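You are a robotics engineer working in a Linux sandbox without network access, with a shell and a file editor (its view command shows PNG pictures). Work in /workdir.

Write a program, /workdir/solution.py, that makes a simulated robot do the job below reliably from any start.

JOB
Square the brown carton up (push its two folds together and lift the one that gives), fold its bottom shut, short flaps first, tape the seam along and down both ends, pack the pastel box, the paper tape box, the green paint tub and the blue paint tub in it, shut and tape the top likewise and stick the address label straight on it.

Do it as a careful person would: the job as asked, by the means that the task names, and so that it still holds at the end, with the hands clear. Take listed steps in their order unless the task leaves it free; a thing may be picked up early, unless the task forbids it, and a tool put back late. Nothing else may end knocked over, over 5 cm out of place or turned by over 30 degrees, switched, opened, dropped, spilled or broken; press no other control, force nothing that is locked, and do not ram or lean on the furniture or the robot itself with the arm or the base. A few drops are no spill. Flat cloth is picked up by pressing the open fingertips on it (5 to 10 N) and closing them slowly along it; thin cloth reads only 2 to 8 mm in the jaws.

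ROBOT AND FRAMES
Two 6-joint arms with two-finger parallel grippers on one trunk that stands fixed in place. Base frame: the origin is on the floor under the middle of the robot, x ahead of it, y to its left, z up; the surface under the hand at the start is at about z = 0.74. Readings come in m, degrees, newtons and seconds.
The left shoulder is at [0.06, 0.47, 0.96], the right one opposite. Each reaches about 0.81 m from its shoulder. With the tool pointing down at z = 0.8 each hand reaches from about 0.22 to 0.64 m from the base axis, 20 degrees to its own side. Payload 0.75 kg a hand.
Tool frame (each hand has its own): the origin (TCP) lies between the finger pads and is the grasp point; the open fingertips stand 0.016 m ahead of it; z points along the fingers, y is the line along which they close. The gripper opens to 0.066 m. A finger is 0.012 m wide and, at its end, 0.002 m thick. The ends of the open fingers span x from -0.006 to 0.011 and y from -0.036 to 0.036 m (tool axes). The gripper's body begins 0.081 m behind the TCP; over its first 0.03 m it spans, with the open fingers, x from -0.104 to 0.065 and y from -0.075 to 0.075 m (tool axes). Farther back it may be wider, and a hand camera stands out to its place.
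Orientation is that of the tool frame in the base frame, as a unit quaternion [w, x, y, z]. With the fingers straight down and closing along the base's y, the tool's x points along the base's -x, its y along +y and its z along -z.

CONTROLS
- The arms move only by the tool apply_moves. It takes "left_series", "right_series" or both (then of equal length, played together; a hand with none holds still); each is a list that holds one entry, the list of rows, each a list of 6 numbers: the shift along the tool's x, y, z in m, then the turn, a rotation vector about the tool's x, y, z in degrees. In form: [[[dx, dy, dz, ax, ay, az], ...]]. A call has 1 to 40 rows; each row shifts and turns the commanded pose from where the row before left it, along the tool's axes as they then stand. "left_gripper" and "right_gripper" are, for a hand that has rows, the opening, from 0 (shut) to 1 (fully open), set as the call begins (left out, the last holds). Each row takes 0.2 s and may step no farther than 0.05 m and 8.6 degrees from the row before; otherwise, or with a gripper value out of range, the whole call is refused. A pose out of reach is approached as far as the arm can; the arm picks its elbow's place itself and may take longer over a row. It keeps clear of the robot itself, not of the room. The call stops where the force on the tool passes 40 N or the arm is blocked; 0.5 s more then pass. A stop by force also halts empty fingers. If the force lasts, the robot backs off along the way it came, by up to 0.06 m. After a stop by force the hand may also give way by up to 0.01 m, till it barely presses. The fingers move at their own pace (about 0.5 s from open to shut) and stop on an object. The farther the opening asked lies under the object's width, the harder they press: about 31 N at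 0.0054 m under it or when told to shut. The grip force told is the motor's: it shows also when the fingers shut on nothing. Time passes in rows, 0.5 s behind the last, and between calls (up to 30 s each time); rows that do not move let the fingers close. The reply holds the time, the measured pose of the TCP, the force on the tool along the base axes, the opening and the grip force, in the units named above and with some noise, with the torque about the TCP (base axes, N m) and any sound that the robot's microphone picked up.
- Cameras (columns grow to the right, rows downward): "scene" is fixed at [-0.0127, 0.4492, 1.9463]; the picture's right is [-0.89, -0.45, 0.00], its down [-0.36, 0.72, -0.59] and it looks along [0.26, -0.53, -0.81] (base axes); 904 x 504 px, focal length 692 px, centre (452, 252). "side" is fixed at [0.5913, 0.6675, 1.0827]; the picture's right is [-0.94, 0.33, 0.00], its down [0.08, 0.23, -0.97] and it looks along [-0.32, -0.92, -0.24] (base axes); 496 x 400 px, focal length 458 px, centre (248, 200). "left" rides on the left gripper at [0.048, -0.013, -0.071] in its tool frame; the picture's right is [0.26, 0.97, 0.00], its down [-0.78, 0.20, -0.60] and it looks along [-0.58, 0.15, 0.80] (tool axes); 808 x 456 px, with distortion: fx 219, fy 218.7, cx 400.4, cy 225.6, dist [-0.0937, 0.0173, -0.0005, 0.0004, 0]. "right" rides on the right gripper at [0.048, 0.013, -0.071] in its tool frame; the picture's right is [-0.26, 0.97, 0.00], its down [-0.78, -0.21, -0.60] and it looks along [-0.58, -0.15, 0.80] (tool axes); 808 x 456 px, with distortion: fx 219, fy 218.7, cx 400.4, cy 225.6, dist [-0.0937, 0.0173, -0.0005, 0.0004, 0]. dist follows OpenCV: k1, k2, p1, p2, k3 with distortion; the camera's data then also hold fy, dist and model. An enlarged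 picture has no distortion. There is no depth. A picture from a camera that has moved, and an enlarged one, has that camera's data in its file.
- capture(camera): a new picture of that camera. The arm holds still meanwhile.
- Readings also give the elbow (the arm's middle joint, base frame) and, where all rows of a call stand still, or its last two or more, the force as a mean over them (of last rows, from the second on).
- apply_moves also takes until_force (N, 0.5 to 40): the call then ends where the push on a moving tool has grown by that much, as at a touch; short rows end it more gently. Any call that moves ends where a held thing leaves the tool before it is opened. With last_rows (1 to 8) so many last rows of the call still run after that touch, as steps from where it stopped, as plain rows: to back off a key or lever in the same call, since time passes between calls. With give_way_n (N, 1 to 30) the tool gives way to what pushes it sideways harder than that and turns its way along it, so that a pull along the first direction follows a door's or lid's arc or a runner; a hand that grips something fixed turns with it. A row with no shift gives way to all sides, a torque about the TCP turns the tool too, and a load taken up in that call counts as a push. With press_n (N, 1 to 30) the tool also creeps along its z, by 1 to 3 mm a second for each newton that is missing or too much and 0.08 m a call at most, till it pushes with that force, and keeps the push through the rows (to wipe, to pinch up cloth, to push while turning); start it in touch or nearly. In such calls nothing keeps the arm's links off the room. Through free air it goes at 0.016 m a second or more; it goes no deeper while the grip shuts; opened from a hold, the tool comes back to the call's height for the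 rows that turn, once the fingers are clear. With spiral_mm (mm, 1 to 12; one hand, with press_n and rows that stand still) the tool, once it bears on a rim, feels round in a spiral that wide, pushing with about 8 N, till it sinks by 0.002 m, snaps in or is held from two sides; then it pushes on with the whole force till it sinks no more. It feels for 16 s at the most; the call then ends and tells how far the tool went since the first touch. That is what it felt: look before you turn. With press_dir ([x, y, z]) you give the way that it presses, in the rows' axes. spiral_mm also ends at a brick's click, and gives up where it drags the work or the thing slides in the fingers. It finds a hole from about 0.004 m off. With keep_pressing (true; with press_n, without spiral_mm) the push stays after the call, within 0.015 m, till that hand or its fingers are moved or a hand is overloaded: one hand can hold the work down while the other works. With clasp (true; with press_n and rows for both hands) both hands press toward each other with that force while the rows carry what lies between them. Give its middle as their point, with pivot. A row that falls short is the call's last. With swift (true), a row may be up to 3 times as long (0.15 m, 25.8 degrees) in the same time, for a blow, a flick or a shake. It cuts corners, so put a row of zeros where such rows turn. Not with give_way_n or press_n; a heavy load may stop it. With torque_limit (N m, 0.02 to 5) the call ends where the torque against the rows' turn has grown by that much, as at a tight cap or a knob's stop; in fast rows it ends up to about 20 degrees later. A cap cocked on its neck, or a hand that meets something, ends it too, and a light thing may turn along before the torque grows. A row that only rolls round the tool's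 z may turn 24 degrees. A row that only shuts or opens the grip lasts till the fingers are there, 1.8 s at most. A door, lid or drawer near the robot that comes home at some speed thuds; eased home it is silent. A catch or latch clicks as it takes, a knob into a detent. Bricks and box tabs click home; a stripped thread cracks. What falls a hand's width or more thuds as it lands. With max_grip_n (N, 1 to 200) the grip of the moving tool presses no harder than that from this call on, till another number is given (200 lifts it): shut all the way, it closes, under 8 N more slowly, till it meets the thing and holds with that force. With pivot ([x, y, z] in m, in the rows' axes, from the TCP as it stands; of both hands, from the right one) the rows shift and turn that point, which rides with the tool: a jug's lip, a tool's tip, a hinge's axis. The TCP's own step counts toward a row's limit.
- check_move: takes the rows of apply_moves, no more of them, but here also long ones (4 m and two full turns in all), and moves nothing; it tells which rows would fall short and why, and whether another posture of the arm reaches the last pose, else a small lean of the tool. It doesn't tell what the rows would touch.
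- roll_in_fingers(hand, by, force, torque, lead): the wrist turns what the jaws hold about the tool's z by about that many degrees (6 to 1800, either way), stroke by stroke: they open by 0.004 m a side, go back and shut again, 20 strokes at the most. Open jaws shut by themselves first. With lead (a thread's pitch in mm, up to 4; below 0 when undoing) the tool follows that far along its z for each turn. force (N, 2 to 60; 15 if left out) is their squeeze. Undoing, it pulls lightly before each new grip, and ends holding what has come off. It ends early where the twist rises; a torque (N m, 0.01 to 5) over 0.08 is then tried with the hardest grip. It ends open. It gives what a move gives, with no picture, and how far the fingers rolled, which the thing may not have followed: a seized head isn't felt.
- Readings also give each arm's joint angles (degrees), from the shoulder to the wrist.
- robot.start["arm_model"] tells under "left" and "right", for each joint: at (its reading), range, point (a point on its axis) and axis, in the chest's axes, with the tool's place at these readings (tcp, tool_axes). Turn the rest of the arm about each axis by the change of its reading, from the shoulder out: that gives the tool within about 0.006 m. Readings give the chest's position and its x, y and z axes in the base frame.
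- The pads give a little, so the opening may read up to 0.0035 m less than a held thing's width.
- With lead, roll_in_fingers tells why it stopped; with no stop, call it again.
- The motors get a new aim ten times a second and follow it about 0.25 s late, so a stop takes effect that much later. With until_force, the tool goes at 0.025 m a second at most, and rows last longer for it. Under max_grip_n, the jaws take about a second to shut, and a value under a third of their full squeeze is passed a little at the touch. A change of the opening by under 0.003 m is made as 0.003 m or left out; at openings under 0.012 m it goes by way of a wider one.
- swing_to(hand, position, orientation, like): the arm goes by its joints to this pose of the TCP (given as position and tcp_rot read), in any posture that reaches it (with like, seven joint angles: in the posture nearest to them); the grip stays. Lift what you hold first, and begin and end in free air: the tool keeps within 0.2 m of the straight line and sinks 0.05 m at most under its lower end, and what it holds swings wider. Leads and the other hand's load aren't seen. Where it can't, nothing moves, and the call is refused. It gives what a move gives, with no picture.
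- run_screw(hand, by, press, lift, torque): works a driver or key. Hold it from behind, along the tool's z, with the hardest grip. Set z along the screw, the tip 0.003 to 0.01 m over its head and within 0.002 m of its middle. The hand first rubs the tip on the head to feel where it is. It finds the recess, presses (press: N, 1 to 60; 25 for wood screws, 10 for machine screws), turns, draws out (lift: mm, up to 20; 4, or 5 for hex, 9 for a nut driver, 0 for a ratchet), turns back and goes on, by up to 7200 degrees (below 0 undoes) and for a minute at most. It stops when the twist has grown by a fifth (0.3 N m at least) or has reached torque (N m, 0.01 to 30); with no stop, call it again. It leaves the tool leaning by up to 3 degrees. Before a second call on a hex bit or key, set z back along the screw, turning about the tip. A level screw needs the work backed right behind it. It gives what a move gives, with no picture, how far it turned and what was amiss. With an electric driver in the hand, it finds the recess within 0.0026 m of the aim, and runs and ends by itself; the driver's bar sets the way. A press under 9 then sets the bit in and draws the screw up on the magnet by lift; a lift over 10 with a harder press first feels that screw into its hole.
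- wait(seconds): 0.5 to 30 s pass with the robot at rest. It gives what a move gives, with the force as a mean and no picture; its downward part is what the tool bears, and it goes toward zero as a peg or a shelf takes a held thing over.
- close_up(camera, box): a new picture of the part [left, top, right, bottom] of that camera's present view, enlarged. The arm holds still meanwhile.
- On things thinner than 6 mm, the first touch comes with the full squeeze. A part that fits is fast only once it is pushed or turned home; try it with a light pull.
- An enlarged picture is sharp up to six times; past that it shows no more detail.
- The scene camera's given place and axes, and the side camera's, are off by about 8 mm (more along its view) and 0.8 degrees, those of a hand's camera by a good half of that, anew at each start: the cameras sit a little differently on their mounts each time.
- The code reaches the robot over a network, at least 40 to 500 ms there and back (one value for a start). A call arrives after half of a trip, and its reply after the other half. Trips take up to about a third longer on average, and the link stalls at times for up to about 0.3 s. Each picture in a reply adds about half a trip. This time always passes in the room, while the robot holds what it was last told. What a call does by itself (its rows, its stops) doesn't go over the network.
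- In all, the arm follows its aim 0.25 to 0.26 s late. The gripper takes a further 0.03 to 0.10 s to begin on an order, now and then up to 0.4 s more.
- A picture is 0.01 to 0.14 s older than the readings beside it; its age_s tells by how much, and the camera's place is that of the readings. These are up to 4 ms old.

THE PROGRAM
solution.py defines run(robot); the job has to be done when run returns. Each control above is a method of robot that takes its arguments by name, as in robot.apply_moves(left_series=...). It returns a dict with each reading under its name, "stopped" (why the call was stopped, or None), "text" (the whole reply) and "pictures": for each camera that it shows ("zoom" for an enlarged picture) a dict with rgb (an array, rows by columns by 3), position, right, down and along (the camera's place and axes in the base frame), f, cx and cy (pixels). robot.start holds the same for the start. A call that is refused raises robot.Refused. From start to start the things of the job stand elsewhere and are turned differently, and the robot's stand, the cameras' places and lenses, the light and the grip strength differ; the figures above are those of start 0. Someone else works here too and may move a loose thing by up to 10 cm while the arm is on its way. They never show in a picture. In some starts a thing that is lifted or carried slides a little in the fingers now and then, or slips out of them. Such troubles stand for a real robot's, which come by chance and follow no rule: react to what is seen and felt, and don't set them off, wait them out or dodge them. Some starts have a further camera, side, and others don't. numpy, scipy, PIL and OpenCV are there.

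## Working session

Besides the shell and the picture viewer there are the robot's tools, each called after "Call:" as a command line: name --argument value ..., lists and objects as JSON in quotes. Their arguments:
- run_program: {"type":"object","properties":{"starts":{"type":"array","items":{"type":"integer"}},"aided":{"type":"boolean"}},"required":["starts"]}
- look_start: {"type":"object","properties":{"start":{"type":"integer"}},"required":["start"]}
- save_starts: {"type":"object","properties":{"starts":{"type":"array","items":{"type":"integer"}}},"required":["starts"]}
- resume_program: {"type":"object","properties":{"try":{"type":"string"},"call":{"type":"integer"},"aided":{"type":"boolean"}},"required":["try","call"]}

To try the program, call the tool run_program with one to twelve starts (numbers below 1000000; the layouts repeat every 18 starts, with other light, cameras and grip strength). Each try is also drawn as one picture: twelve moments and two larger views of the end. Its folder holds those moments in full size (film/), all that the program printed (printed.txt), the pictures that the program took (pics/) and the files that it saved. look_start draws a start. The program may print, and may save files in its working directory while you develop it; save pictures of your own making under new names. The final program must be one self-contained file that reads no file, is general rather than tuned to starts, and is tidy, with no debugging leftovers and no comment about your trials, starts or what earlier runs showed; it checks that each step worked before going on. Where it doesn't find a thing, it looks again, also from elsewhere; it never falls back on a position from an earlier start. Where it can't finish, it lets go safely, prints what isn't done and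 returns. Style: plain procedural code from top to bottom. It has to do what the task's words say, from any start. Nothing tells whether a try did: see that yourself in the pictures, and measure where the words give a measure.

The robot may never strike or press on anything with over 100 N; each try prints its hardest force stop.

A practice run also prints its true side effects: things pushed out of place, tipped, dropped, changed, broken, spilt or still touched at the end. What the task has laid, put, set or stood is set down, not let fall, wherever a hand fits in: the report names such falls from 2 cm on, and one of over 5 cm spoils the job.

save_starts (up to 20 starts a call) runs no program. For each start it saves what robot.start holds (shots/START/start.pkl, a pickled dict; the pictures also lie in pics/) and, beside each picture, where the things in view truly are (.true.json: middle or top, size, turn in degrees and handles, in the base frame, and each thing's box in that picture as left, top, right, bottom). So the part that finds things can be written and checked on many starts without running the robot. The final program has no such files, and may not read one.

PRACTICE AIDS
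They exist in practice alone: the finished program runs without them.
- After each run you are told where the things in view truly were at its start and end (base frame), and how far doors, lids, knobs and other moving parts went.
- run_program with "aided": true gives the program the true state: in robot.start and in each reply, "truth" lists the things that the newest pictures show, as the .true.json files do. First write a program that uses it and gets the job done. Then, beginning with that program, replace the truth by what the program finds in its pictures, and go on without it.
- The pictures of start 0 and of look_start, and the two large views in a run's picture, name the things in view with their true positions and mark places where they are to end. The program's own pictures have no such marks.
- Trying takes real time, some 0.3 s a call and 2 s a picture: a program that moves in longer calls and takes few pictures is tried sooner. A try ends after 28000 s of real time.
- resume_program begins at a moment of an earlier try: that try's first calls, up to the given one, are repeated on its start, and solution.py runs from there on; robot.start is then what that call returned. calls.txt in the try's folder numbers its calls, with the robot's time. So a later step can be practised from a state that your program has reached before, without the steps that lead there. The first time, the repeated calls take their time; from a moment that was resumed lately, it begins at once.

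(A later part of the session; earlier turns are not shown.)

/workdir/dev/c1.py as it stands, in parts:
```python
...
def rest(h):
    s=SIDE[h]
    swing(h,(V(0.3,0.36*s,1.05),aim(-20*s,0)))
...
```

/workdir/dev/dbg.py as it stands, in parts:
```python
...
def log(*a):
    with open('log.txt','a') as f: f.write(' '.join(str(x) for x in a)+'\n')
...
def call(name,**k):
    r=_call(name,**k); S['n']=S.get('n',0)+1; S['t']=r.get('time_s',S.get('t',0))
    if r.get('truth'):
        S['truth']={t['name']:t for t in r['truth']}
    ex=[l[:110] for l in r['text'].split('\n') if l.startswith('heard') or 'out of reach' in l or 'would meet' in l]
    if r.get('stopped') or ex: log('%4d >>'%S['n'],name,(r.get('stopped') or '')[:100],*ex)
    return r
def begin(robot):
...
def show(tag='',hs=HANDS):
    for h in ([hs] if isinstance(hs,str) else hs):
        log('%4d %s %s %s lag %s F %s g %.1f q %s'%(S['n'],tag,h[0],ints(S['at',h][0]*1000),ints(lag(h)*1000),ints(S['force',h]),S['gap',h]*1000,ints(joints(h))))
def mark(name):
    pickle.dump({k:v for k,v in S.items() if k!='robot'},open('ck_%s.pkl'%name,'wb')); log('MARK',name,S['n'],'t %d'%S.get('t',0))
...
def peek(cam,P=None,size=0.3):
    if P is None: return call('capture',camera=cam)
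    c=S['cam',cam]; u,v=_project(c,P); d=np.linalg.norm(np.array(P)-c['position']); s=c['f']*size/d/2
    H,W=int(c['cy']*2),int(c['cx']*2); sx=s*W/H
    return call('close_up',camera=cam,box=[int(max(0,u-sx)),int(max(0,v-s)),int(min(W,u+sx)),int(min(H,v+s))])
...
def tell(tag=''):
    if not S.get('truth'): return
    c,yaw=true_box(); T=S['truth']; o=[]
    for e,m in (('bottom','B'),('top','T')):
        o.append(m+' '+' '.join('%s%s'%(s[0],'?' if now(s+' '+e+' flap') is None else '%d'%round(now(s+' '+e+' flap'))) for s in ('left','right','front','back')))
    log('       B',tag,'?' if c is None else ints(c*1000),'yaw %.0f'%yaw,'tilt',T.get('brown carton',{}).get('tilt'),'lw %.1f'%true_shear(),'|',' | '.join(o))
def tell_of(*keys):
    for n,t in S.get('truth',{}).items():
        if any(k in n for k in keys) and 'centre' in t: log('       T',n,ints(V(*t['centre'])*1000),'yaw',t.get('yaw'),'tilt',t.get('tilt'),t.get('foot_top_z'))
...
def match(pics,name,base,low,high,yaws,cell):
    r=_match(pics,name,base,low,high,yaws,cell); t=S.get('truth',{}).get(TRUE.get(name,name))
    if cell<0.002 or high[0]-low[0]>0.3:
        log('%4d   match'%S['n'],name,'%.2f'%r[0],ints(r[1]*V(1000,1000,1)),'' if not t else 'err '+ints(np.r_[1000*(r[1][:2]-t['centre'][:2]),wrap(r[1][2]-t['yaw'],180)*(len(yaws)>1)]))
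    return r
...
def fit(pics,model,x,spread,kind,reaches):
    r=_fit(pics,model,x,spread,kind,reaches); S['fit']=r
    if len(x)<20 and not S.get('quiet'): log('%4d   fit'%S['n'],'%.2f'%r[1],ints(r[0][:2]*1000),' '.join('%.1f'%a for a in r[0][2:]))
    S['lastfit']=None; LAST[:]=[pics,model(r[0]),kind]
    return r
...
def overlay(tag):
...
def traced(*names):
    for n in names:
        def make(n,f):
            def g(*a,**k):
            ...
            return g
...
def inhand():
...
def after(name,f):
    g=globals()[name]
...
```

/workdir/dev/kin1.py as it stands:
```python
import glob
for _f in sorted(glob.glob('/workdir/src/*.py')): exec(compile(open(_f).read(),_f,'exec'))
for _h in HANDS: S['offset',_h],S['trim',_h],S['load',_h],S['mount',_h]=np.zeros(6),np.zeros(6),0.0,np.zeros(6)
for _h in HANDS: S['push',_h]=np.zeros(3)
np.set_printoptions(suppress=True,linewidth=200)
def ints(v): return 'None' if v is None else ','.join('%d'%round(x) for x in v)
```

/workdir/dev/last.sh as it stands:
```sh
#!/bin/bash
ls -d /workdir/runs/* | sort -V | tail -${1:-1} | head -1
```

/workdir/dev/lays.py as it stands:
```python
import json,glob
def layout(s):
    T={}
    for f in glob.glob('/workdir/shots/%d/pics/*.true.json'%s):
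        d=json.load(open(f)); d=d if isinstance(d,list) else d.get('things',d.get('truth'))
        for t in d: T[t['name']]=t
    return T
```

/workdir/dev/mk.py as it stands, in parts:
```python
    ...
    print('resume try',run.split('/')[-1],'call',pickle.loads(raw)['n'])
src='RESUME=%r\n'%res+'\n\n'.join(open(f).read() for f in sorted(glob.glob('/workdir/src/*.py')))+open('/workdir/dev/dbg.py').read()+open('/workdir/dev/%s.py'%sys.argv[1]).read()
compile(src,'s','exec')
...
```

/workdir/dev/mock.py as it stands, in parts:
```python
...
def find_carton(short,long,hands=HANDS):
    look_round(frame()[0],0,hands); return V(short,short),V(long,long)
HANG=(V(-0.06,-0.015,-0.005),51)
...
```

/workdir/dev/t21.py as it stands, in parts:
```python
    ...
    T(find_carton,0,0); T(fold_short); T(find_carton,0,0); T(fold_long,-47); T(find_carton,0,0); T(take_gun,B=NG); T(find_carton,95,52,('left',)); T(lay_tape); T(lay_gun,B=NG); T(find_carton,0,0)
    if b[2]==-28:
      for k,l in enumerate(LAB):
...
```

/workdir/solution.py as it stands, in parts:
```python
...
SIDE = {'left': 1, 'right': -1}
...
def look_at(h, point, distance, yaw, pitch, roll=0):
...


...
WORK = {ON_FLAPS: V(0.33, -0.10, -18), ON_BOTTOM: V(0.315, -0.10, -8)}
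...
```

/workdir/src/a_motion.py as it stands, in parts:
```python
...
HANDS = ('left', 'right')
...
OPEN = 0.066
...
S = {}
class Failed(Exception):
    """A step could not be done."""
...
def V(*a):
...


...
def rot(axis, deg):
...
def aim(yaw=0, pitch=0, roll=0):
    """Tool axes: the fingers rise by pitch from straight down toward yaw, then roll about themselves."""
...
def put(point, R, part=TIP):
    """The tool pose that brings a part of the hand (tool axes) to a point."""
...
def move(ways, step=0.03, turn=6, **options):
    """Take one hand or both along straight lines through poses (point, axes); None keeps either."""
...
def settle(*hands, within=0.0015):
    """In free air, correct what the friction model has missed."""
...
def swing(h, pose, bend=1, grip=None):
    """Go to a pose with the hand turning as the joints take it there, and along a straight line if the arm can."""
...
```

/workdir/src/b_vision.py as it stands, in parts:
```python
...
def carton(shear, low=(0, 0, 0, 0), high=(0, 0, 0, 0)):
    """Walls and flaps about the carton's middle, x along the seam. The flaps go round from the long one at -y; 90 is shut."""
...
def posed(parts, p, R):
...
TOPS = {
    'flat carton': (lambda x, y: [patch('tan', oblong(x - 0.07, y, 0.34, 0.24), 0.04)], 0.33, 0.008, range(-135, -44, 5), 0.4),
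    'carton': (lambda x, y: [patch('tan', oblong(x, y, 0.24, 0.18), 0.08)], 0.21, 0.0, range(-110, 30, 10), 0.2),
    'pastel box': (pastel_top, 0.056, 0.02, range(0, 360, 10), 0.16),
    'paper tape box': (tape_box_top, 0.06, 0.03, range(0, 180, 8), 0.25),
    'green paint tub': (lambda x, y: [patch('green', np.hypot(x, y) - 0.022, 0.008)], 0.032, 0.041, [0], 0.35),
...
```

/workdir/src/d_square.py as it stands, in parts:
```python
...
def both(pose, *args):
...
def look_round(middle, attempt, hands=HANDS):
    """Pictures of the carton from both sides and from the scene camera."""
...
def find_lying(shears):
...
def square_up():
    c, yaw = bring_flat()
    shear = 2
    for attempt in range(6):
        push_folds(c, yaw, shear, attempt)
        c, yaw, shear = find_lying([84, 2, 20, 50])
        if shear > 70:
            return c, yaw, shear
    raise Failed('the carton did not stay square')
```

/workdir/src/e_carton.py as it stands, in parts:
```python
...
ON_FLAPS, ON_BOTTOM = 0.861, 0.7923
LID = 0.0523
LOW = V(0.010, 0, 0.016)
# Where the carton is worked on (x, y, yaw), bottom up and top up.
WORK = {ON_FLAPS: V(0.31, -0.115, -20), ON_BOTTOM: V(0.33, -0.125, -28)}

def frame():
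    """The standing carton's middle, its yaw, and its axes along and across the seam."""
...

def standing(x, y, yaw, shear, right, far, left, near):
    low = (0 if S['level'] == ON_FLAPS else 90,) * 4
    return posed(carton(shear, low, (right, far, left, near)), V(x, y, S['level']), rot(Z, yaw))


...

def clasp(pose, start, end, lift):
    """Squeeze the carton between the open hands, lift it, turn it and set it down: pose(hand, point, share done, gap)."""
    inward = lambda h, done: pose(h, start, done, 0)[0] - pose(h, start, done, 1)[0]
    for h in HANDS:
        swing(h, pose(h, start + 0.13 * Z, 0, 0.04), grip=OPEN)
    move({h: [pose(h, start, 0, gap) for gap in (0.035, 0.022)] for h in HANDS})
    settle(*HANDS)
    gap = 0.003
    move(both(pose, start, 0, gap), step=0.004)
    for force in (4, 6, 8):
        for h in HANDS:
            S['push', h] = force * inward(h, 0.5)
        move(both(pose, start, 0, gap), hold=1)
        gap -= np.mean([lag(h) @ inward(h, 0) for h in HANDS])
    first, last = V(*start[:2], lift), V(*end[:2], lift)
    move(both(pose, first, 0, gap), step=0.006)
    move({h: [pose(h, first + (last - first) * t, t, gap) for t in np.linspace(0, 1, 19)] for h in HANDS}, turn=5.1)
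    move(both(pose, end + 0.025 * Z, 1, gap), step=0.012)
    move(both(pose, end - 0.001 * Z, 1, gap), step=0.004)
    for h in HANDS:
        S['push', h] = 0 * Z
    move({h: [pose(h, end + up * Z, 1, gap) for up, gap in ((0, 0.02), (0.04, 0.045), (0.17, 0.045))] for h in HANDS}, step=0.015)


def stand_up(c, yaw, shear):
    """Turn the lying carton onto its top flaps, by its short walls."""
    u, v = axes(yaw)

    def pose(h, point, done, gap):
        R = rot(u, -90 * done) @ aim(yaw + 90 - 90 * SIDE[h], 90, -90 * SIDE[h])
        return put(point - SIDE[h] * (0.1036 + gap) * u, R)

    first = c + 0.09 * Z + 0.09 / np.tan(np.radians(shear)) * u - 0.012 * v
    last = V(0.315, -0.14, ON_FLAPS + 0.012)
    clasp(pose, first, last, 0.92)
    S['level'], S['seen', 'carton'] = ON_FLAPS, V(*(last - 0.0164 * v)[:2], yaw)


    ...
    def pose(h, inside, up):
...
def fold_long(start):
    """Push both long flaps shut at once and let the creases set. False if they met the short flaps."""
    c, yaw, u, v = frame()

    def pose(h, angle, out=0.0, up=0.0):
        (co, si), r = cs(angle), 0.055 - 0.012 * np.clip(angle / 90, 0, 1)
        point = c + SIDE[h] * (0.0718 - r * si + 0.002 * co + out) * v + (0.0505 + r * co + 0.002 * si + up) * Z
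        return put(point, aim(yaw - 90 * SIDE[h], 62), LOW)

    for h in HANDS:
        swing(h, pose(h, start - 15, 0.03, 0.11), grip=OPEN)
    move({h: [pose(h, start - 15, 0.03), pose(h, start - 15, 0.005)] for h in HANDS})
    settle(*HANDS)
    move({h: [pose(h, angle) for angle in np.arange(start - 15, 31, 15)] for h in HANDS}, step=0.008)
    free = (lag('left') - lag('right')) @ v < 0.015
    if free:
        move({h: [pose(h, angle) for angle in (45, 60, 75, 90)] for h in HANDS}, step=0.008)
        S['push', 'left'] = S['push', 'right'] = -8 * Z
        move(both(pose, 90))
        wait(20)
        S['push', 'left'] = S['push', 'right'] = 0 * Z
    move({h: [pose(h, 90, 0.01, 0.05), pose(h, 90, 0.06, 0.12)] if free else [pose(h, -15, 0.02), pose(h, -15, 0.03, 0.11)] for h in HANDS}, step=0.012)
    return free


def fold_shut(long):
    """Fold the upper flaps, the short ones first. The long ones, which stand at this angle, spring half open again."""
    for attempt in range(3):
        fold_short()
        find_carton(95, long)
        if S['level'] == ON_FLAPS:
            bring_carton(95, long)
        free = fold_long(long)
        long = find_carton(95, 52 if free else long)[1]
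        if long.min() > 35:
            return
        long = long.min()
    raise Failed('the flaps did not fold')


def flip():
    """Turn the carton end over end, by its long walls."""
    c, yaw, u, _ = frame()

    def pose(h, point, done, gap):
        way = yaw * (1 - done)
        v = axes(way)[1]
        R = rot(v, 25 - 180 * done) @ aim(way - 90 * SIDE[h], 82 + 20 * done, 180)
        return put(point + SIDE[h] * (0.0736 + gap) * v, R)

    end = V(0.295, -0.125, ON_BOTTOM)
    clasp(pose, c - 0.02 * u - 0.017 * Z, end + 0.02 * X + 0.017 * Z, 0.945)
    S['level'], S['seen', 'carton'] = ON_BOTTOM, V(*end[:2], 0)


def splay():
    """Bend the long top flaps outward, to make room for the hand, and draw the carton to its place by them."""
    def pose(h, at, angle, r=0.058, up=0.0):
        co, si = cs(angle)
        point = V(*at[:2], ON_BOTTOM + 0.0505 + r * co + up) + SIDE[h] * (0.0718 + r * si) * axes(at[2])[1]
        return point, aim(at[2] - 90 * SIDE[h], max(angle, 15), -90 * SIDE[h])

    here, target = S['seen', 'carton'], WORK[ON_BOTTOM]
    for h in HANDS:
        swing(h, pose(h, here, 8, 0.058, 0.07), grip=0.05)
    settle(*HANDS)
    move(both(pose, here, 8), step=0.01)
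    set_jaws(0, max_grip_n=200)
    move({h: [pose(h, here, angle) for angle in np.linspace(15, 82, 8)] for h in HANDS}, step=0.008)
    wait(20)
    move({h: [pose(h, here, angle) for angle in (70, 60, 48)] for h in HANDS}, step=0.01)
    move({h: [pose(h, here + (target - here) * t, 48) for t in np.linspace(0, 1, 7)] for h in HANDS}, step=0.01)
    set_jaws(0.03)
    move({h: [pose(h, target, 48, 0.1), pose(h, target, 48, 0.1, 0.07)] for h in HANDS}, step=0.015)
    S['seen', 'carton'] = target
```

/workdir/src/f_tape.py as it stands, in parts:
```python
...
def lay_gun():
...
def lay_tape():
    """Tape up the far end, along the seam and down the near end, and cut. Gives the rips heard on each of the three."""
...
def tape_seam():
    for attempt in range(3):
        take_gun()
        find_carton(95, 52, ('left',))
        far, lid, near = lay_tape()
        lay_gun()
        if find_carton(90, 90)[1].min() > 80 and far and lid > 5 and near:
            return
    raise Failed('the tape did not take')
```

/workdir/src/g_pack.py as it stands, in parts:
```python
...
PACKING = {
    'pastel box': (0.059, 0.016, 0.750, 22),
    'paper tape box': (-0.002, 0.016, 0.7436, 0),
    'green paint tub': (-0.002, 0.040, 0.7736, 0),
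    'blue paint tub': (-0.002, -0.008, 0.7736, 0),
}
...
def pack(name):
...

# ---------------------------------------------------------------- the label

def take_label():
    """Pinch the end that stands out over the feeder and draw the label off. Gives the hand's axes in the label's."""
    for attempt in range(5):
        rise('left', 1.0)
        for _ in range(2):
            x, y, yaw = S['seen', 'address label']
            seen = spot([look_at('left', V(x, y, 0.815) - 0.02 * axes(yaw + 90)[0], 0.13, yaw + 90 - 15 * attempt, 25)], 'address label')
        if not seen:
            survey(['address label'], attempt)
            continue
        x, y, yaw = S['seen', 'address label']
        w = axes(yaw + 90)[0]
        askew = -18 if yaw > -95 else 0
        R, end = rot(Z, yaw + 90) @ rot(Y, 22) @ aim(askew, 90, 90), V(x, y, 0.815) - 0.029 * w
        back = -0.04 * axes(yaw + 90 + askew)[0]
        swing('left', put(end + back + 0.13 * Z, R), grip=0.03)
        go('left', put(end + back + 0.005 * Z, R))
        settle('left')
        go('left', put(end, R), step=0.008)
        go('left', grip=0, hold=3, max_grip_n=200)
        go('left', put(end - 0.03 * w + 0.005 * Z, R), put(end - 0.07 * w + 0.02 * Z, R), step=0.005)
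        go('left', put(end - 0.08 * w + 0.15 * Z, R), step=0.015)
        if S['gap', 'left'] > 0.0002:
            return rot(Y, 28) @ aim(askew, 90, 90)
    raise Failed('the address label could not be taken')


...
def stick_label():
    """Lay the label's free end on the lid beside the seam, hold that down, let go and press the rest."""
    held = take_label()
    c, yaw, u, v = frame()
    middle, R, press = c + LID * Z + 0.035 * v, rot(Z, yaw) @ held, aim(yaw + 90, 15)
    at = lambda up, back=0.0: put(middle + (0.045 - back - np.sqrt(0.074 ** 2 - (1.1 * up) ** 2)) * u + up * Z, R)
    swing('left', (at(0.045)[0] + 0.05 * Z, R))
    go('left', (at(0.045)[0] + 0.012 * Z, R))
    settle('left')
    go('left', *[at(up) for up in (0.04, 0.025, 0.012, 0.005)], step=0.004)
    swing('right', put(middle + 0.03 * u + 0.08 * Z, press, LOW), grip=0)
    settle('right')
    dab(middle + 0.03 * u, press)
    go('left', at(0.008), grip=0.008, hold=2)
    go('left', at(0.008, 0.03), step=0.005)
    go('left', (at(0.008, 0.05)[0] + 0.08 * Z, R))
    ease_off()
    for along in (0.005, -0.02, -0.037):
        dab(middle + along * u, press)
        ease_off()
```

```bash
cd /workdir && python3 - <<'E'
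p='src/e_carton.py'; s=open(p).read()
s=s.replace("V(0.31, -0.115, -20), ON_BOTTOM: V(0.33, -0.125, -28)}","V(0.31, -0.12, -15), ON_BOTTOM: V(0.338, -0.13, -25)}")
s=s.replace("clasp(pose, c - 0.02 * u - 0.017 * Z, end + 0.02 * X + 0.017 * Z, 0.945)","clasp(pose, c - 0.008 * u - 0.017 * Z, end + 0.008 * X + 0.017 * Z, 0.945)")
s=s.replace("end = V(0.295, -0.125, ON_BOTTOM)","end = V(0.305, -0.125, ON_BOTTOM)")
s=s.replace("return put(point, aim(yaw - 90 * SIDE[h], 62), LOW)","return put(point, aim(yaw - 90 * SIDE[h], 56), LOW)")
s=s.replace("""    for h in HANDS:
        swing(h, pose(h, start - 15, 0.03, 0.11), grip=OPEN)
    move({h: [pose(h, start - 15, 0.03), pose(h, start - 15, 0.005)] for h in HANDS})
    settle(*HANDS)
    move({h: [pose(h, angle) for angle in np.arange(start - 15, 31, 15)] for h in HANDS}, step=0.008)""","""    start = 1.25 * start - 18
    for h in HANDS:
        swing(h, pose(h, start, 0.025, 0.1), grip=OPEN)
    move(both(pose, start, 0.025))
    settle(*HANDS)
    move({h: [pose(h, angle) for angle in np.linspace(start, 30, 8)] for h in HANDS}, step=0.008)""")
s=s.replace("[pose(h, -15, 0.02), pose(h, -15, 0.03, 0.11)]","[pose(h, start, 0.025), pose(h, start, 0.025, 0.1)]")
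open(p,'w').write(s)
p='src/g_pack.py'; s=open(p).read()
s=s.replace("askew = -18 if yaw > -95 else 0","askew = np.clip(-102 - yaw, -18, 18)")
s=s.replace("c + LID * Z + 0.035 * v, rot","c + LID * Z + 0.03 * u + 0.035 * v, rot")
open(p,'w').write(s)
E
sed -i 's/for a,b in \[.*\]:$/for a,b in [(WORK[ON_FLAPS],WORK[ON_BOTTOM])]:/; s/if b\[2\]==-28/if 1/' dev/t21.py; python3 dev/t21.py | grep -v find_carton | cut -c1-150
```

```text
[  0.31  -0.12 -15.  ] [  0.338  -0.13  -25.   ]
push_folds     l str 443 lim q2 23 q5 22 jump 10 z 738 l11 10 l13 17 | r str 373 lim q3 35 q5 35 jump 7 z 745 gun -6
stand_up       l str 468 lim q2 19 q5 28 jump 10 z 755 kit 7 l11 11 | r str 283 lim q2 25 q5 60 jump 8 z 754 gun 0
fold_short     l str 540 lim q2 37 q5 43 jump 6 z 864 | r str 370 lim q3 39 q5 43 jump 6 z 864
bring_carton   l str 394 lim q3 67 q5 39 jump 4 z 1022 | r str 453 lim q3 39 q5 60 jump 10 z 933
fold_long      l str 508 lim q2 34 q5 42 jump 6 z 910 | r str 299 lim q3 31 q5 30 jump 8 z 910
take_gun       r str 368 lim q6 25 q5 20 jump 7 z 749
lay_tape       l str 581 lim q2 26 q5 42 jump 12 z 911 | r str 571 lim q5 30 q5 49 jump 7 z 955
lay_gun        r str 402 lim q6 23 q5 19 jump 11 z 749
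flip           l str 471 lim q2 19 q5 44 jump 8 z 752 l11 9 | r str 299 lim q3 19 q5 63 jump 8 z 753 stand 5
splay          l str 562 lim q2 25 q5 27 jump 20 z 787 | r str 383 lim q3 23 q5 25 jump 11 z 787
pack           l str 392 lim q5 38 q5 31 jump 7 z 979 | r str 566 lim q5 31 q5 33 jump 13 z 750 stand 4
pack           r str 570 lim q5 29 q5 35 jump 9 z 757 stand 14
pack           r str 496 lim q2 40 q5 44 jump 5 z 798
pack           r str 487 lim q5 40 q5 38 jump 5 z 798
fold_short     l str 555 lim q6 19 q5 28 jump 7 z 796 stand 5 | r str 578 lim q5 22 q5 49 jump 13 z 796
fold_long      l str 553 lim q2 16 q5 30 jump 7 z 841 | r str 249 lim q6 15 q5 25 jump 14 z 841
take_gun       r str 368 lim q6 25 q5 20 jump 7 z 749
lay_tape       l str 561 lim q2 19 q5 29 jump 8 z 842 | r str 524 lim q6 36 q5 38 jump 7 z 916
lay_gun        r str 402 lim q6 23 q5 19 jump 10 z 749
label 0        l str 570 lim q2 20 q5 28 jump 11 z 779 f 3 box 0 stand 16 | r str 480 lim q3 35 q5 43 jump 8 z 843 box 5
label 1        l str 521 lim q2 27 q5 20 jump 7 z 777 f 2 box 5 | r str 480 lim q3 35 q5 43 jump 8 z 843 box 5
label 2        l str 586 lim q2 12 q5 20 jump 12 z 777 f 2 box 5 | r str 480 lim q3 35 q5 43 jump 8 z 843 box 5
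label 3        l str 556 lim q2 16 q5 31 jump 11 z 778 kit -8 pil -3 f 5 box 4 stand 8 | r str 480 lim q3 35 q5 43 jump 8 z 843 box 5
label 4        l str 542 lim q2 24 q5 28 jump 7 z 779 f 3 box 6 stand 16 | r str 480 lim q3 35 q5 43 jump 8 z 843 box 5
label 5        l str 501 lim q2 26 q5 31 jump 7 z 780 kit -5 f 4 box 6 stand 14 | r str 480 lim q3 35 q5 43 jump 8 z 843 box 5
label 6        l str 529 lim q2 25 q5 30 jump 8 z 780 f 3 box 6 stand 14 | r str 480 lim q3 35 q5 43 jump 8 z 843 box 5
label 7        l str 572 lim q2 20 q5 20 jump 9 z 777 f 2 box 5 | r str 480 lim q3 35 q5 43 jump 8 z 843 box 5
label 8        l str 579 lim q2 11 q5 31 jump 12 z 775 kit -11 pil 3 f 4 box -1 stand 7 | r str 480 lim q3 35 q5 43 jump 8 z 843 box 5
label 9        l str 538 lim q2 24 q5 29 jump 9 z 779 kit 8 pil 3 f 3 box 6 stand 15 | r str 480 lim q3 35 q5 43 jump 8 z 843 box 5
label 10       l str 585 lim q2 17 q5 20 jump 13 z 777 f 2 box 5 | r str 480 lim q3 35 q5 43 jump 8 z 843 box 5
label 11       l str 526 lim q2 26 q5 24 jump 7 z 778 f 3 box 5 stand 18 | r str 480 lim q3 35 q5 43 jump 8 z 843 box 5
label 12       l str 509 lim q2 25 q5 31 jump 7 z 781 f 4 box 6 stand 13 | r str 480 lim q3 35 q5 43 jump 8 z 843 box 5
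label 13       l str 543 lim q2 19 q5 31 jump 8 z 779 f 5 box 6 stand 9 | r str 480 lim q3 35 q5 43 jump 8 z 843 box 5
label 14       l str 552 lim q2 21 q5 31 jump 10 z 780 f 4 box 6 stand 14 | r str 480 lim q3 35 q5 43 jump 8 z 843 box 5
label 15       l str 588 lim q2 16 q5 24 jump 13 z 778 f 3 box 3 stand 18 | r str 480 lim q3 35 q5 43 jump 8 z 843 box 5
label 16       l str 527 lim q2 27 q5 20 jump 7 z 777 f 2 box 5 | r str 480 lim q3 35 q5 43 jump 8 z 843 box 5
label 17       l str 589 lim q2 15 q5 20 jump 14 z 777 f 2 box 5 | r str 480 lim q3 35 q5 43 jump 8 z 843 box 5
```

```bash
cd /workdir && sed -i 's/askew = np.clip(-102 - yaw, -18, 18)/askew = np.clip(-108 - yaw, -20, 12)/' src/g_pack.py
cat > dev/q2.py <<'E'
traced('find_gun','find_carton','lay_tape','touch_wall','see_hang')
after('roll',lambda r,*W:show('to %d %d %d'%(W[-1][0]*1000,W[-1][1]*1000,W[-1][2]),'right'))
after('hold_lid',lambda r,*W:(show('hold','left'),tell(),inhand()))
@guarded
def run(robot):
    begin(robot)
    find_carton(95,52,('left',)); overlay('one'); tell()
    lay_tape(); tell(); inhand(); mark('b')
    lay_gun(); tell_of('gun'); find_carton(90,90); overlay('taped'); tell(); peek('scene',frame()[0],0.25); mark('c')
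E
python3 dev/mk.py q2 080_start11 a
```

```text
resume try 080_start11 call 282
```

Call:
resume_program --try "080_start11" --call 282 --aided true

```text
start 11: the program ran to its end; ended at 854 s after 56 calls; force stops 0; side effects: kit paint green is still touched; kit paint blue is still touched; kit pastels is still touched; kit tapes is still touched; picture: runs/081_start11/film.png
truly, at the start (base frame, m): brown carton middle [0.453, -0.225, 0.742], turned -94.0 degrees; pastel box middle [0.289, -0.065, 0.75], turned 9.0 degrees; brown carton inside top [0.409, -0.222, 0.813], turned -94.0 degrees; paper tape box middle [0.395, 0.02, 0.755], turned 105.0 degrees; green paint tub middle [0.228, -0.177, 0.76], turned 74.0 degrees; blue paint tub middle [0.276, 0.027, 0.76], turned -175.0 degrees; address label middle [0.473, 0.043, 0.815], turned -87.0 degrees; brown carton back wall middle [0.443, -0.365, 0.751], turned to 178.0 degrees (shut 90.0, open 0.0); brown carton back bottom flap middle [0.357, -0.359, 0.751], turned to 0.0 degrees (shut 90.0, open 0.0); brown carton back top flap middle [0.529, -0.371, 0.751], turned to 0.0 degrees (shut 90.0, open 0.0); brown carton left wall middle [0.455, -0.195, 0.748], turned to 2.0 degrees (shut 90.0, open 0.0); brown carton front bottom flap middle [0.367, -0.219, 0.742], turned to 0.0 degrees (shut 90.0, open 0.0); brown carton left bottom flap middle [0.373, -0.189, 0.748], turned to 0.0 degrees (shut 90.0, open 0.0); brown carton front top flap middle [0.539, -0.231, 0.742], turned to 0.0 degrees (shut 90.0, open 0.0); brown carton left top flap middle [0.537, -0.201, 0.748], turned to 0.0 degrees (shut 90.0, open 0.0); green brush pen cap middle [0.217, 0.19, 0.768], turned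 -90.0 degrees
truly, at the end (base frame, m): brown carton middle [0.308, -0.165, 0.861], turned -18.0 degrees; pastel box middle [0.019, 0.041, 0.843], turned 90.0 degrees; brown carton inside top [0.331, -0.097, 0.906], turned -18.0 degrees; paper tape box middle [0.099, 0.039, 0.848], turned 90.0 degrees; green paint tub middle [0.019, -0.064, 0.853], turned 156.0 degrees; blue paint tub middle [0.098, -0.072, 0.853], turned 158.0 degrees; address label middle [0.473, 0.043, 0.815], turned -87.0 degrees; brown carton front bottom flap middle [0.319, -0.131, 0.912], turned to 90.4 degrees (shut 90.0, open 0.0); brown carton left bottom flap middle [0.27, -0.078, 0.904], turned to 97.5 degrees (shut 90.0, open 0.0); brown carton back bottom flap middle [0.348, -0.065, 0.912], turned to 90.4 degrees (shut 90.0, open 0.0); brown carton left wall middle [0.237, -0.065, 0.861], turned to 87.3 degrees (shut 90.0, open 0.0); brown carton back wall middle [0.36, -0.031, 0.861], turned to 92.7 degrees (shut 90.0, open 0.0); brown carton right bottom flap middle [0.397, -0.117, 0.907], turned to 92.2 degrees (shut 90.0, open 0.0); green brush pen cap middle [0.217, 0.19, 0.768], turned -90.0 degrees; brown carton front top flap middle [0.308, -0.165, 0.775], turned to 0.1 degrees (shut 90.0, open 0.0); brown carton right wall middle [0.431, -0.13, 0.861], turned to 87.3 degrees (shut 90.0, open 0.0)
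truly, parts that move: brown carton back wall turns from 90 (shut) to 0 (open) degrees: 178 at the start, 92.7 to 178 on the way, 92.7 at the end; brown carton back bottom flap turns from 90 (shut) to 0 (open) degrees: 0 at the start, 0 to 90.4 on the way, 90.4 at the end; brown carton back top flap turns from 90 (shut) to 0 (open) degrees: 0 at the start, 0 to 2.8 on the way, 1.2 at the end; brown carton left wall turns from 90 (shut) to 0 (open) degrees: 2 at the start, 2 to 87.3 on the way, 87.3 at the end; brown carton front bottom flap turns from 90 (shut) to 0 (open) degrees: 0 at the start, 0 to 90.5 on the way, 90.4 at the end; brown carton left bottom flap turns from 90 (shut) to 0 (open) degrees: 0 at the start, 0 to 97.5 on the way, 97.5 at the end; brown carton front top flap turns from 90 (shut) to 0 (open) degrees: 0 at the start, -0.2 to 0.1 on the way, 0.1 at the end; brown carton left top flap turns from 90 (shut) to 0 (open) degrees: 0 at the start, 0 to 0 on the way, 0 at the end
```

```bash
cd /workdir && cut -c1-140 $(dev/last.sh)/log.txt
```

```text
 285   fit 0.65 336,-105 -19.4 87.8 52.7 95.0 52.2 93.2
 285 find_carton 95 52 -> [[95.0, 93.162], [52.734, 52.181]]
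       B  334,-98,861 yaw -18 tilt 90 lw 87.2 | B l98 r92 f50 b49 | T l0 r? f? b?
 293 hold l 277,-82,933 lag 0,2,1 F 3,-7,15 g 65.5 q 79,37,68,-40,60,77
       B  334,-96,861 yaw -19 tilt 90 lw 87.2 | B l98 r92 f90 b90 | T l0 r? f? b?
       gun in tool 47,-22,45 tilt 42 [0.806, 1.056]
 297 to 108 -45 110 r 538,-169,1042 lag 1,-1,-1 F -6,-2,-9 g 21.7 q 19,34,53,40,83,-47
 298 to 103 -45 110 r 536,-169,1044 lag 4,-3,0 F -11,-6,-12 g 21.7 q 19,33,54,40,82,-47
 299 to 97 -45 110 r 534,-167,1041 lag 6,-4,-2 F 22,6,2 g 21.7 q 20,33,55,40,81,-47
 300 to 92 -45 110 r 530,-167,1041 lag 7,-5,-3 F 0,-2,-8 g 21.7 q 20,32,57,40,80,-48
 301 to 87 -45 110 r 524,-167,1044 lag 6,-7,0 F 5,-2,-5 g 22.0 q 20,30,59,40,80,-48
 302 to 82 -45 110 r 521,-167,1044 lag 8,-8,0 F 22,4,2 g 22.0 q 20,29,61,40,79,-49
 302 touch_wall [0.108, 0.103, 0.098, 0.093, 0.088, 0.083] -0.045 110 -> 0.08299999999999998
 303 >> apply_moves  heard: rip, rip
 303 to 84 -5 110 r 522,-167,1086 lag 7,-7,2 F 2,-3,-5 g 22.0 q 20,30,51,39,86,-43
 304 to 88 12 92 r 461,-139,1127 lag -1,2,3 F 8,4,2 g 21.7 q 30,13,68,26,71,-42
 305 >> apply_moves  heard: rip, rip, rip, rip
 305 to 40 12 82 r 383,-113,1130 lag -1,1,2 F 1,2,-1 g 21.7 q 44,1,84,12,59,-32
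 312 hold l 355,-45,931 lag -2,1,0 F 6,-7,13 g 65.8 q 47,37,74,54,56,-89
       B  334,-96,861 yaw -19 tilt 90 lw 87.2 | B l98 r92 f90 b90 | T l? r? f? b2
       gun in tool 36,-15,48 tilt 90 [0.912, 1.234]
 313 >> apply_moves  heard: rip, rip, rip, rip
 314 >> apply_moves  heard: rip, rip, rip, rip
 314 to -95 12 50 r 152,-32,1100 lag -2,0,-1 F 1,0,-3 g 21.7 q 97,1,96,-52,67,26
 315 to -112 -15 36 r 96,-13,1043 lag -4,1,-2 F 0,-2,-8 g 21.7 q 108,12,97,-64,75,40
 316 to -106 -20 36 r 100,-15,1038 lag -6,0,-2 F -1,-2,-7 g 21.7 q 107,12,99,-65,74,41
 317 >> apply_moves  heard: rip
 317 to -102 -20 36 r 102,-17,1039 lag -8,0,-1 F -5,2,-4 g 22.0 q 107,11,99,-65,74,41
 317 touch_wall [-0.106, -0.102, -0.098, -0.094, -0.09] -0.02 36 -> -0.102
 318 to -102 -45 36 r 102,-16,1013 lag -8,2,-1 F -4,5,-4 g 22.0 q 107,13,102,-66,72,45
 319 >> apply_moves  heard: snap
 319 to -102 -45 46 r 129,-26,1035 lag -7,1,-2 F -2,-2,-7 g 22.0 q 101,6,104,-59,64,41
 320 to -150 -40 46 r 88,-10,1041 lag -3,0,-1 F 0,-1,-6 g 22.0 q 107,11,96,-57,71,40
 324 lay_tape -> [2, 12, 1]
       B  334,-98,861 yaw -19 tilt 90 lw 87.3 | B l98 r92 f90 b90 | T l? r? f? b1
       gun in tool 39,-15,49 tilt 90 [0.971, 1.302]
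MARK b 324 t 813
       T blue tape gun 376,-601,769 yaw 10.0 tilt 0 [0.74, 0.798]
 337   fit 0.64 335,-104 -19.2 87.2 88.9 124.0 96.3 69.7
 337 find_carton 90 90 -> [[124.036, 69.71], [88.861, 96.279]]
       B  334,-98,861 yaw -19 tilt 90 lw 87.3 | B l98 r92 f90 b90 | T l? r? f0 b?
MARK c 338 t 852
END call 338 t 852
```

```bash
cd /workdir && cat > dev/q2b.py <<'E'
@guarded
def run(robot):
    begin(robot); c,yaw,u,v=frame()
    look_at('right',c+0.1*u+0.02*Z,0.12,yaw+150,35)
    rest('right')
    look_at('left',c-0.1*u+0.02*Z,0.12,yaw-20,45)
    look_at('left',c+0.05*Z,0.15,yaw-60,20)
    peek('scene',c,0.22)
E
python3 dev/mk.py q2b 081_start11 c
```

```text
resume try 081_start11 call 338
```

Call:
resume_program --try "081_start11" --call 338 --aided true

```text
start 11: the program ran to its end; ended at 872 s after 9 calls; force stops 0; side effects: kit paint green is still touched; kit paint blue is still touched; kit pastels is still touched; kit tapes is still touched; picture: runs/082_start11/film.png
truly, at the start (base frame, m): brown carton middle [0.453, -0.225, 0.742], turned -94.0 degrees; pastel box middle [0.289, -0.065, 0.75], turned 9.0 degrees; brown carton inside top [0.409, -0.222, 0.813], turned -94.0 degrees; paper tape box middle [0.395, 0.02, 0.755], turned 105.0 degrees; green paint tub middle [0.228, -0.177, 0.76], turned 74.0 degrees; blue paint tub middle [0.276, 0.027, 0.76], turned -175.0 degrees; address label middle [0.473, 0.043, 0.815], turned -87.0 degrees; brown carton back wall middle [0.443, -0.365, 0.751], turned to 178.0 degrees (shut 90.0, open 0.0); brown carton back bottom flap middle [0.357, -0.359, 0.751], turned to 0.0 degrees (shut 90.0, open 0.0); brown carton back top flap middle [0.529, -0.371, 0.751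], turned to 0.0 degrees (shut 90.0, open 0.0); brown carton left wall middle [0.455, -0.195, 0.748], turned to 2.0 degrees (shut 90.0, open 0.0); brown carton front bottom flap middle [0.367, -0.219, 0.742], turned to 0.0 degrees (shut 90.0, open 0.0); brown carton left bottom flap middle [0.373, -0.189, 0.748], turned to 0.0 degrees (shut 90.0, open 0.0); brown carton front top flap middle [0.539, -0.231, 0.742], turned to 0.0 degrees (shut 90.0, open 0.0); brown carton left top flap middle [0.537, -0.201, 0.748], turned to 0.0 degrees (shut 90.0, open 0.0); green brush pen cap middle [0.217, 0.19, 0.768], turned -90.0 degrees
truly, at the end (base frame, m): brown carton middle [0.313, -0.169, 0.861], turned -17.0 degrees; pastel box middle [0.019, 0.041, 0.843], turned 90.0 degrees; brown carton inside top [0.334, -0.1, 0.906], turned -17.0 degrees; paper tape box middle [0.099, 0.039, 0.848], turned 90.0 degrees; green paint tub middle [0.019, -0.064, 0.853], turned 156.0 degrees; blue paint tub middle [0.098, -0.072, 0.853], turned 158.0 degrees; address label middle [0.473, 0.043, 0.815], turned -87.0 degrees; brown carton back bottom flap middle [0.351, -0.068, 0.912], turned to 90.4 degrees (shut 90.0, open 0.0); brown carton left bottom flap middle [0.273, -0.083, 0.904], turned to 97.5 degrees (shut 90.0, open 0.0); brown carton front bottom flap middle [0.324, -0.135, 0.912], turned to 90.5 degrees (shut 90.0, open 0.0); brown carton right bottom flap middle [0.401, -0.119, 0.907], turned to 92.2 degrees (shut 90.0, open 0.0); brown carton back wall middle [0.361, -0.034, 0.861], turned to 92.8 degrees (shut 90.0, open 0.0); brown carton left wall middle [0.24, -0.071, 0.861], turned to 87.2 degrees (shut 90.0, open 0.0); brown carton right wall middle [0.435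, -0.131, 0.861], turned to 87.2 degrees (shut 90.0, open 0.0); brown carton back top flap middle [0.361, -0.034, 0.775], turned to 0.2 degrees (shut 90.0, open 0.0); brown carton left top flap middle [0.24, -0.071, 0.779], turned to 0.0 degrees (shut 90.0, open 0.0)
truly, parts that move: brown carton back wall turns from 90 (shut) to 0 (open) degrees: 178 at the start, 92.7 to 178 on the way, 92.8 at the end; brown carton back bottom flap turns from 90 (shut) to 0 (open) degrees: 0 at the start, 0 to 90.4 on the way, 90.4 at the end; brown carton back top flap turns from 90 (shut) to 0 (open) degrees: 0 at the start, 0 to 3.4 on the way, 0.2 at the end; brown carton left wall turns from 90 (shut) to 0 (open) degrees: 2 at the start, 2 to 87.3 on the way, 87.2 at the end; brown carton front bottom flap turns from 90 (shut) to 0 (open) degrees: 0 at the start, 0 to 90.6 on the way, 90.5 at the end; brown carton left bottom flap turns from 90 (shut) to 0 (open) degrees: 0 at the start, 0 to 97.5 on the way, 97.5 at the end; brown carton front top flap turns from 90 (shut) to 0 (open) degrees: 0 at the start, 0 to 1 on the way, 1 at the end; brown carton left top flap turns from 90 (shut) to 0 (open) degrees: 0 at the start, 0 to 0 on the way, 0 at the end
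```

```bash
cd /workdir && cut -c1-140 $(dev/last.sh)/log.txt; python3 - <<'E'
from PIL import Image
import glob,subprocess
R=subprocess.check_output('dev/last.sh',text=True).strip(); fs=sorted(glob.glob(R+'/pics/*.png'))[-4:]; M=Image.new('RGB',(1400,790))
for k,f in enumerate(fs):
    im=Image.open(f).convert('RGB'); im.thumbnail((700,395)); M.paste(im,(k%2*700,k//2*395))
M.save('pics/a.png')
E
```

```text
END call 347 t 871
```

View /workdir/pics/a.png

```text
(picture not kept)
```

```bash
cd /workdir && python3 - <<'E'
p='src/e_carton.py'; s=open(p).read()
a=s.index('def standing'); b=s.index('def clasp')
s=s[:a]+'''def standing(short, x, y, yaw, shear, right, left):
    low = (0 if S['level'] == ON_FLAPS else 90,) * 4
    return posed(carton(shear, low, (right, short, left, short)), V(x, y, S['level']), rot(Z, yaw))


def find_carton(short, long, hands=HANDS):
    """Look at the standing carton, whose upper flaps should be at these angles. Gives the long flaps' true angles."""
    for attempt in range(4):
        pics = look_round(frame()[0], attempt, hands)
        at, guesses = S['seen', 'carton'], [(short, long)]
        if attempt:
            at = match(pics, 'carton', S['level'], at[:2] - 0.13, at[:2] + 0.13, at[2] + np.arange(-30, 31, 10), 0.006)[1]
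            guesses += [(0, min(long, 0)), (95, min(long, 0)), (95, 52)]
        fits = [fit(pics, lambda x: standing(a, *x), [*at, 88, b, b], [0.02, 0.02, 10, 4, 12, 12], 'tan', (30, 18, 10, 5, 3))
                for a, b in guesses]
        x, share = max(fits, key=lambda found: found[1])
        if share > 0.52:
            S['seen', 'carton'] = x[:3]
            return x[4:]
    raise Failed('the carton was not made out')


'''+s[b:]
s=s.replace("long = find_carton(95, 52 if free else long)[1]","long = find_carton(95, 52 if free else long)")
s=s.replace('''def stand_up(c, yaw, shear):
    """Turn the lying carton onto its top flaps, by its short walls."""
''','''def stand_up():
    """Turn the lying carton onto its top flaps, by its short walls."""
    c, yaw, shear = S['tube']
''')
s=s.replace("""    S['level'], S['seen', 'carton'] = ON_FLAPS, V(*(last - 0.0164 * v)[:2], yaw)
""","""    S['level'], S['seen', 'carton'], S['long'] = ON_FLAPS, V(*(last - 0.0164 * v)[:2], yaw), 0
    find_carton(0, 0)
""")
s=s.replace('''def fold_shut(long):
    """Fold the upper flaps, the short ones first. The long ones, which stand at this angle, spring half open again."""
''','''def fold_shut():
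    """Fold the upper flaps, the short ones first. The long ones spring half open again."""
    long = S['long']
''')
s=s.replace("""    S['level'], S['seen', 'carton'] = ON_BOTTOM, V(*end[:2], 0)
""","""    S['level'], S['seen', 'carton'] = ON_BOTTOM, V(*end[:2], 0)
    find_carton(0, 0)
""")
s=s.replace("""pose(h, target, 48, 0.1, 0.07)] for h in HANDS}, step=0.015)
    S['seen', 'carton'] = target
""","""pose(h, target, 48, 0.1, 0.07)] for h in HANDS}, step=0.015)
    S['seen', 'carton'] = target
    S['long'] = find_carton(0, -47).min()
""")
open(p,'w').write(s)
p='src/d_square.py'; s=open(p).read()
s=s.replace("""        c, yaw, shear = find_lying([84, 2, 20, 50])
        if shear > 70:
            return c, yaw, shear""","""        c, yaw, shear = S['tube'] = find_lying([80, 2, 20, 50])
        if shear > 70:
            return""")
open(p,'w').write(s)
p='src/f_tape.py'; s=open(p).read()
s=s.replace("find_carton(90, 90)[1].min()","find_carton(95, 90).min()")
open(p,'w').write(s)
p='src/g_pack.py'; s=open(p).read()
s=s.replace('''

# ---------------------------------------------------------------- the label''','''

def pack_all():
    rest('left')
    for name in PACKING:
        pack(name)
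    S['long'] = find_carton(0, S['long']).min()


# ---------------------------------------------------------------- the label''')
open(p,'w').write(s)
p='dev/mock.py'; s=open(p).read()
s=s.replace("return V(short,short),V(long,long)","return V(long,long)")
open(p,'w').write(s)
E
cat > src/h_run.py <<'E'
# ------------------------------------------------------------------ the job

STEPS = [
    ('look the table over', get_ready),
    ('set the goods aside', clear_table),
    ('square the carton up', square_up),
    ('stand it bottom up', stand_up),
    ('fold the bottom shut', fold_shut),
    ('tape the bottom', tape_seam),
    ('turn the carton over', flip),
    ('open its top wide', splay),
    ('pack the goods', pack_all),
    ('fold the top shut', fold_shut),
    ('tape the top', tape_seam),
    ('stick the label on', stick_label),
]
E
cat > dev/full.py <<'E'
traced('find_carton','lay_tape','touch_wall','see_hang','fold_long','lower_in','find_lying')
after('fold_short',lambda r:tell('short'))
after('fold_long',lambda r,*a:tell('long'))
after('push_folds',lambda r,*a:tell('pushed'))
after('lay_tape',lambda r:(tell('taped'),inhand()))
after('lay_gun',lambda r:tell_of('gun'))
after('lower_in',lambda r,n:(tell_of(n),tell()))
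after('find_carton',lambda r,*a:overlay('c') if S['fit'][1]<0.58 else 0)
@guarded
def run(robot):
    begin(robot); S['mute']=True
    for k in range(S.get('step',0),len(STEPS)):
        log('==',k,STEPS[k][0]); STEPS[k][1](); S['step']=k+1
        if k>1: tell()
        mark('%d'%(k+1))
        if k in(5,8,10,11): peek('scene',frame()[0],0.25)
    rest(*HANDS); tell_of('label','paint','pastel','paper'); peek('scene',frame()[0],0.25)
E
python3 - <<'E'
p='/workdir/dev/dbg.py'; s=open(p).read()
s=s.replace("if cell<0.002 or high[0]-low[0]>0.3:","if (cell<0.002 or high[0]-low[0]>0.3) and not (S.get('mute') and r[0]>1.5*TOPS[name][4] and name!='tape gun'):")
s=s.replace("ex=[l[:110] for l in r['text'].split('\\n') if l.startswith('heard') or","ex=[l[:110] for l in r['text'].split('\\n') if (l.startswith('heard') and not (S.get('mute') and set(l[6:].replace(',',' ').split())<={'rip'})) or")
open(p,'w').write(s)
E
python3 dev/mk.py full
```

```text
(no output)
```

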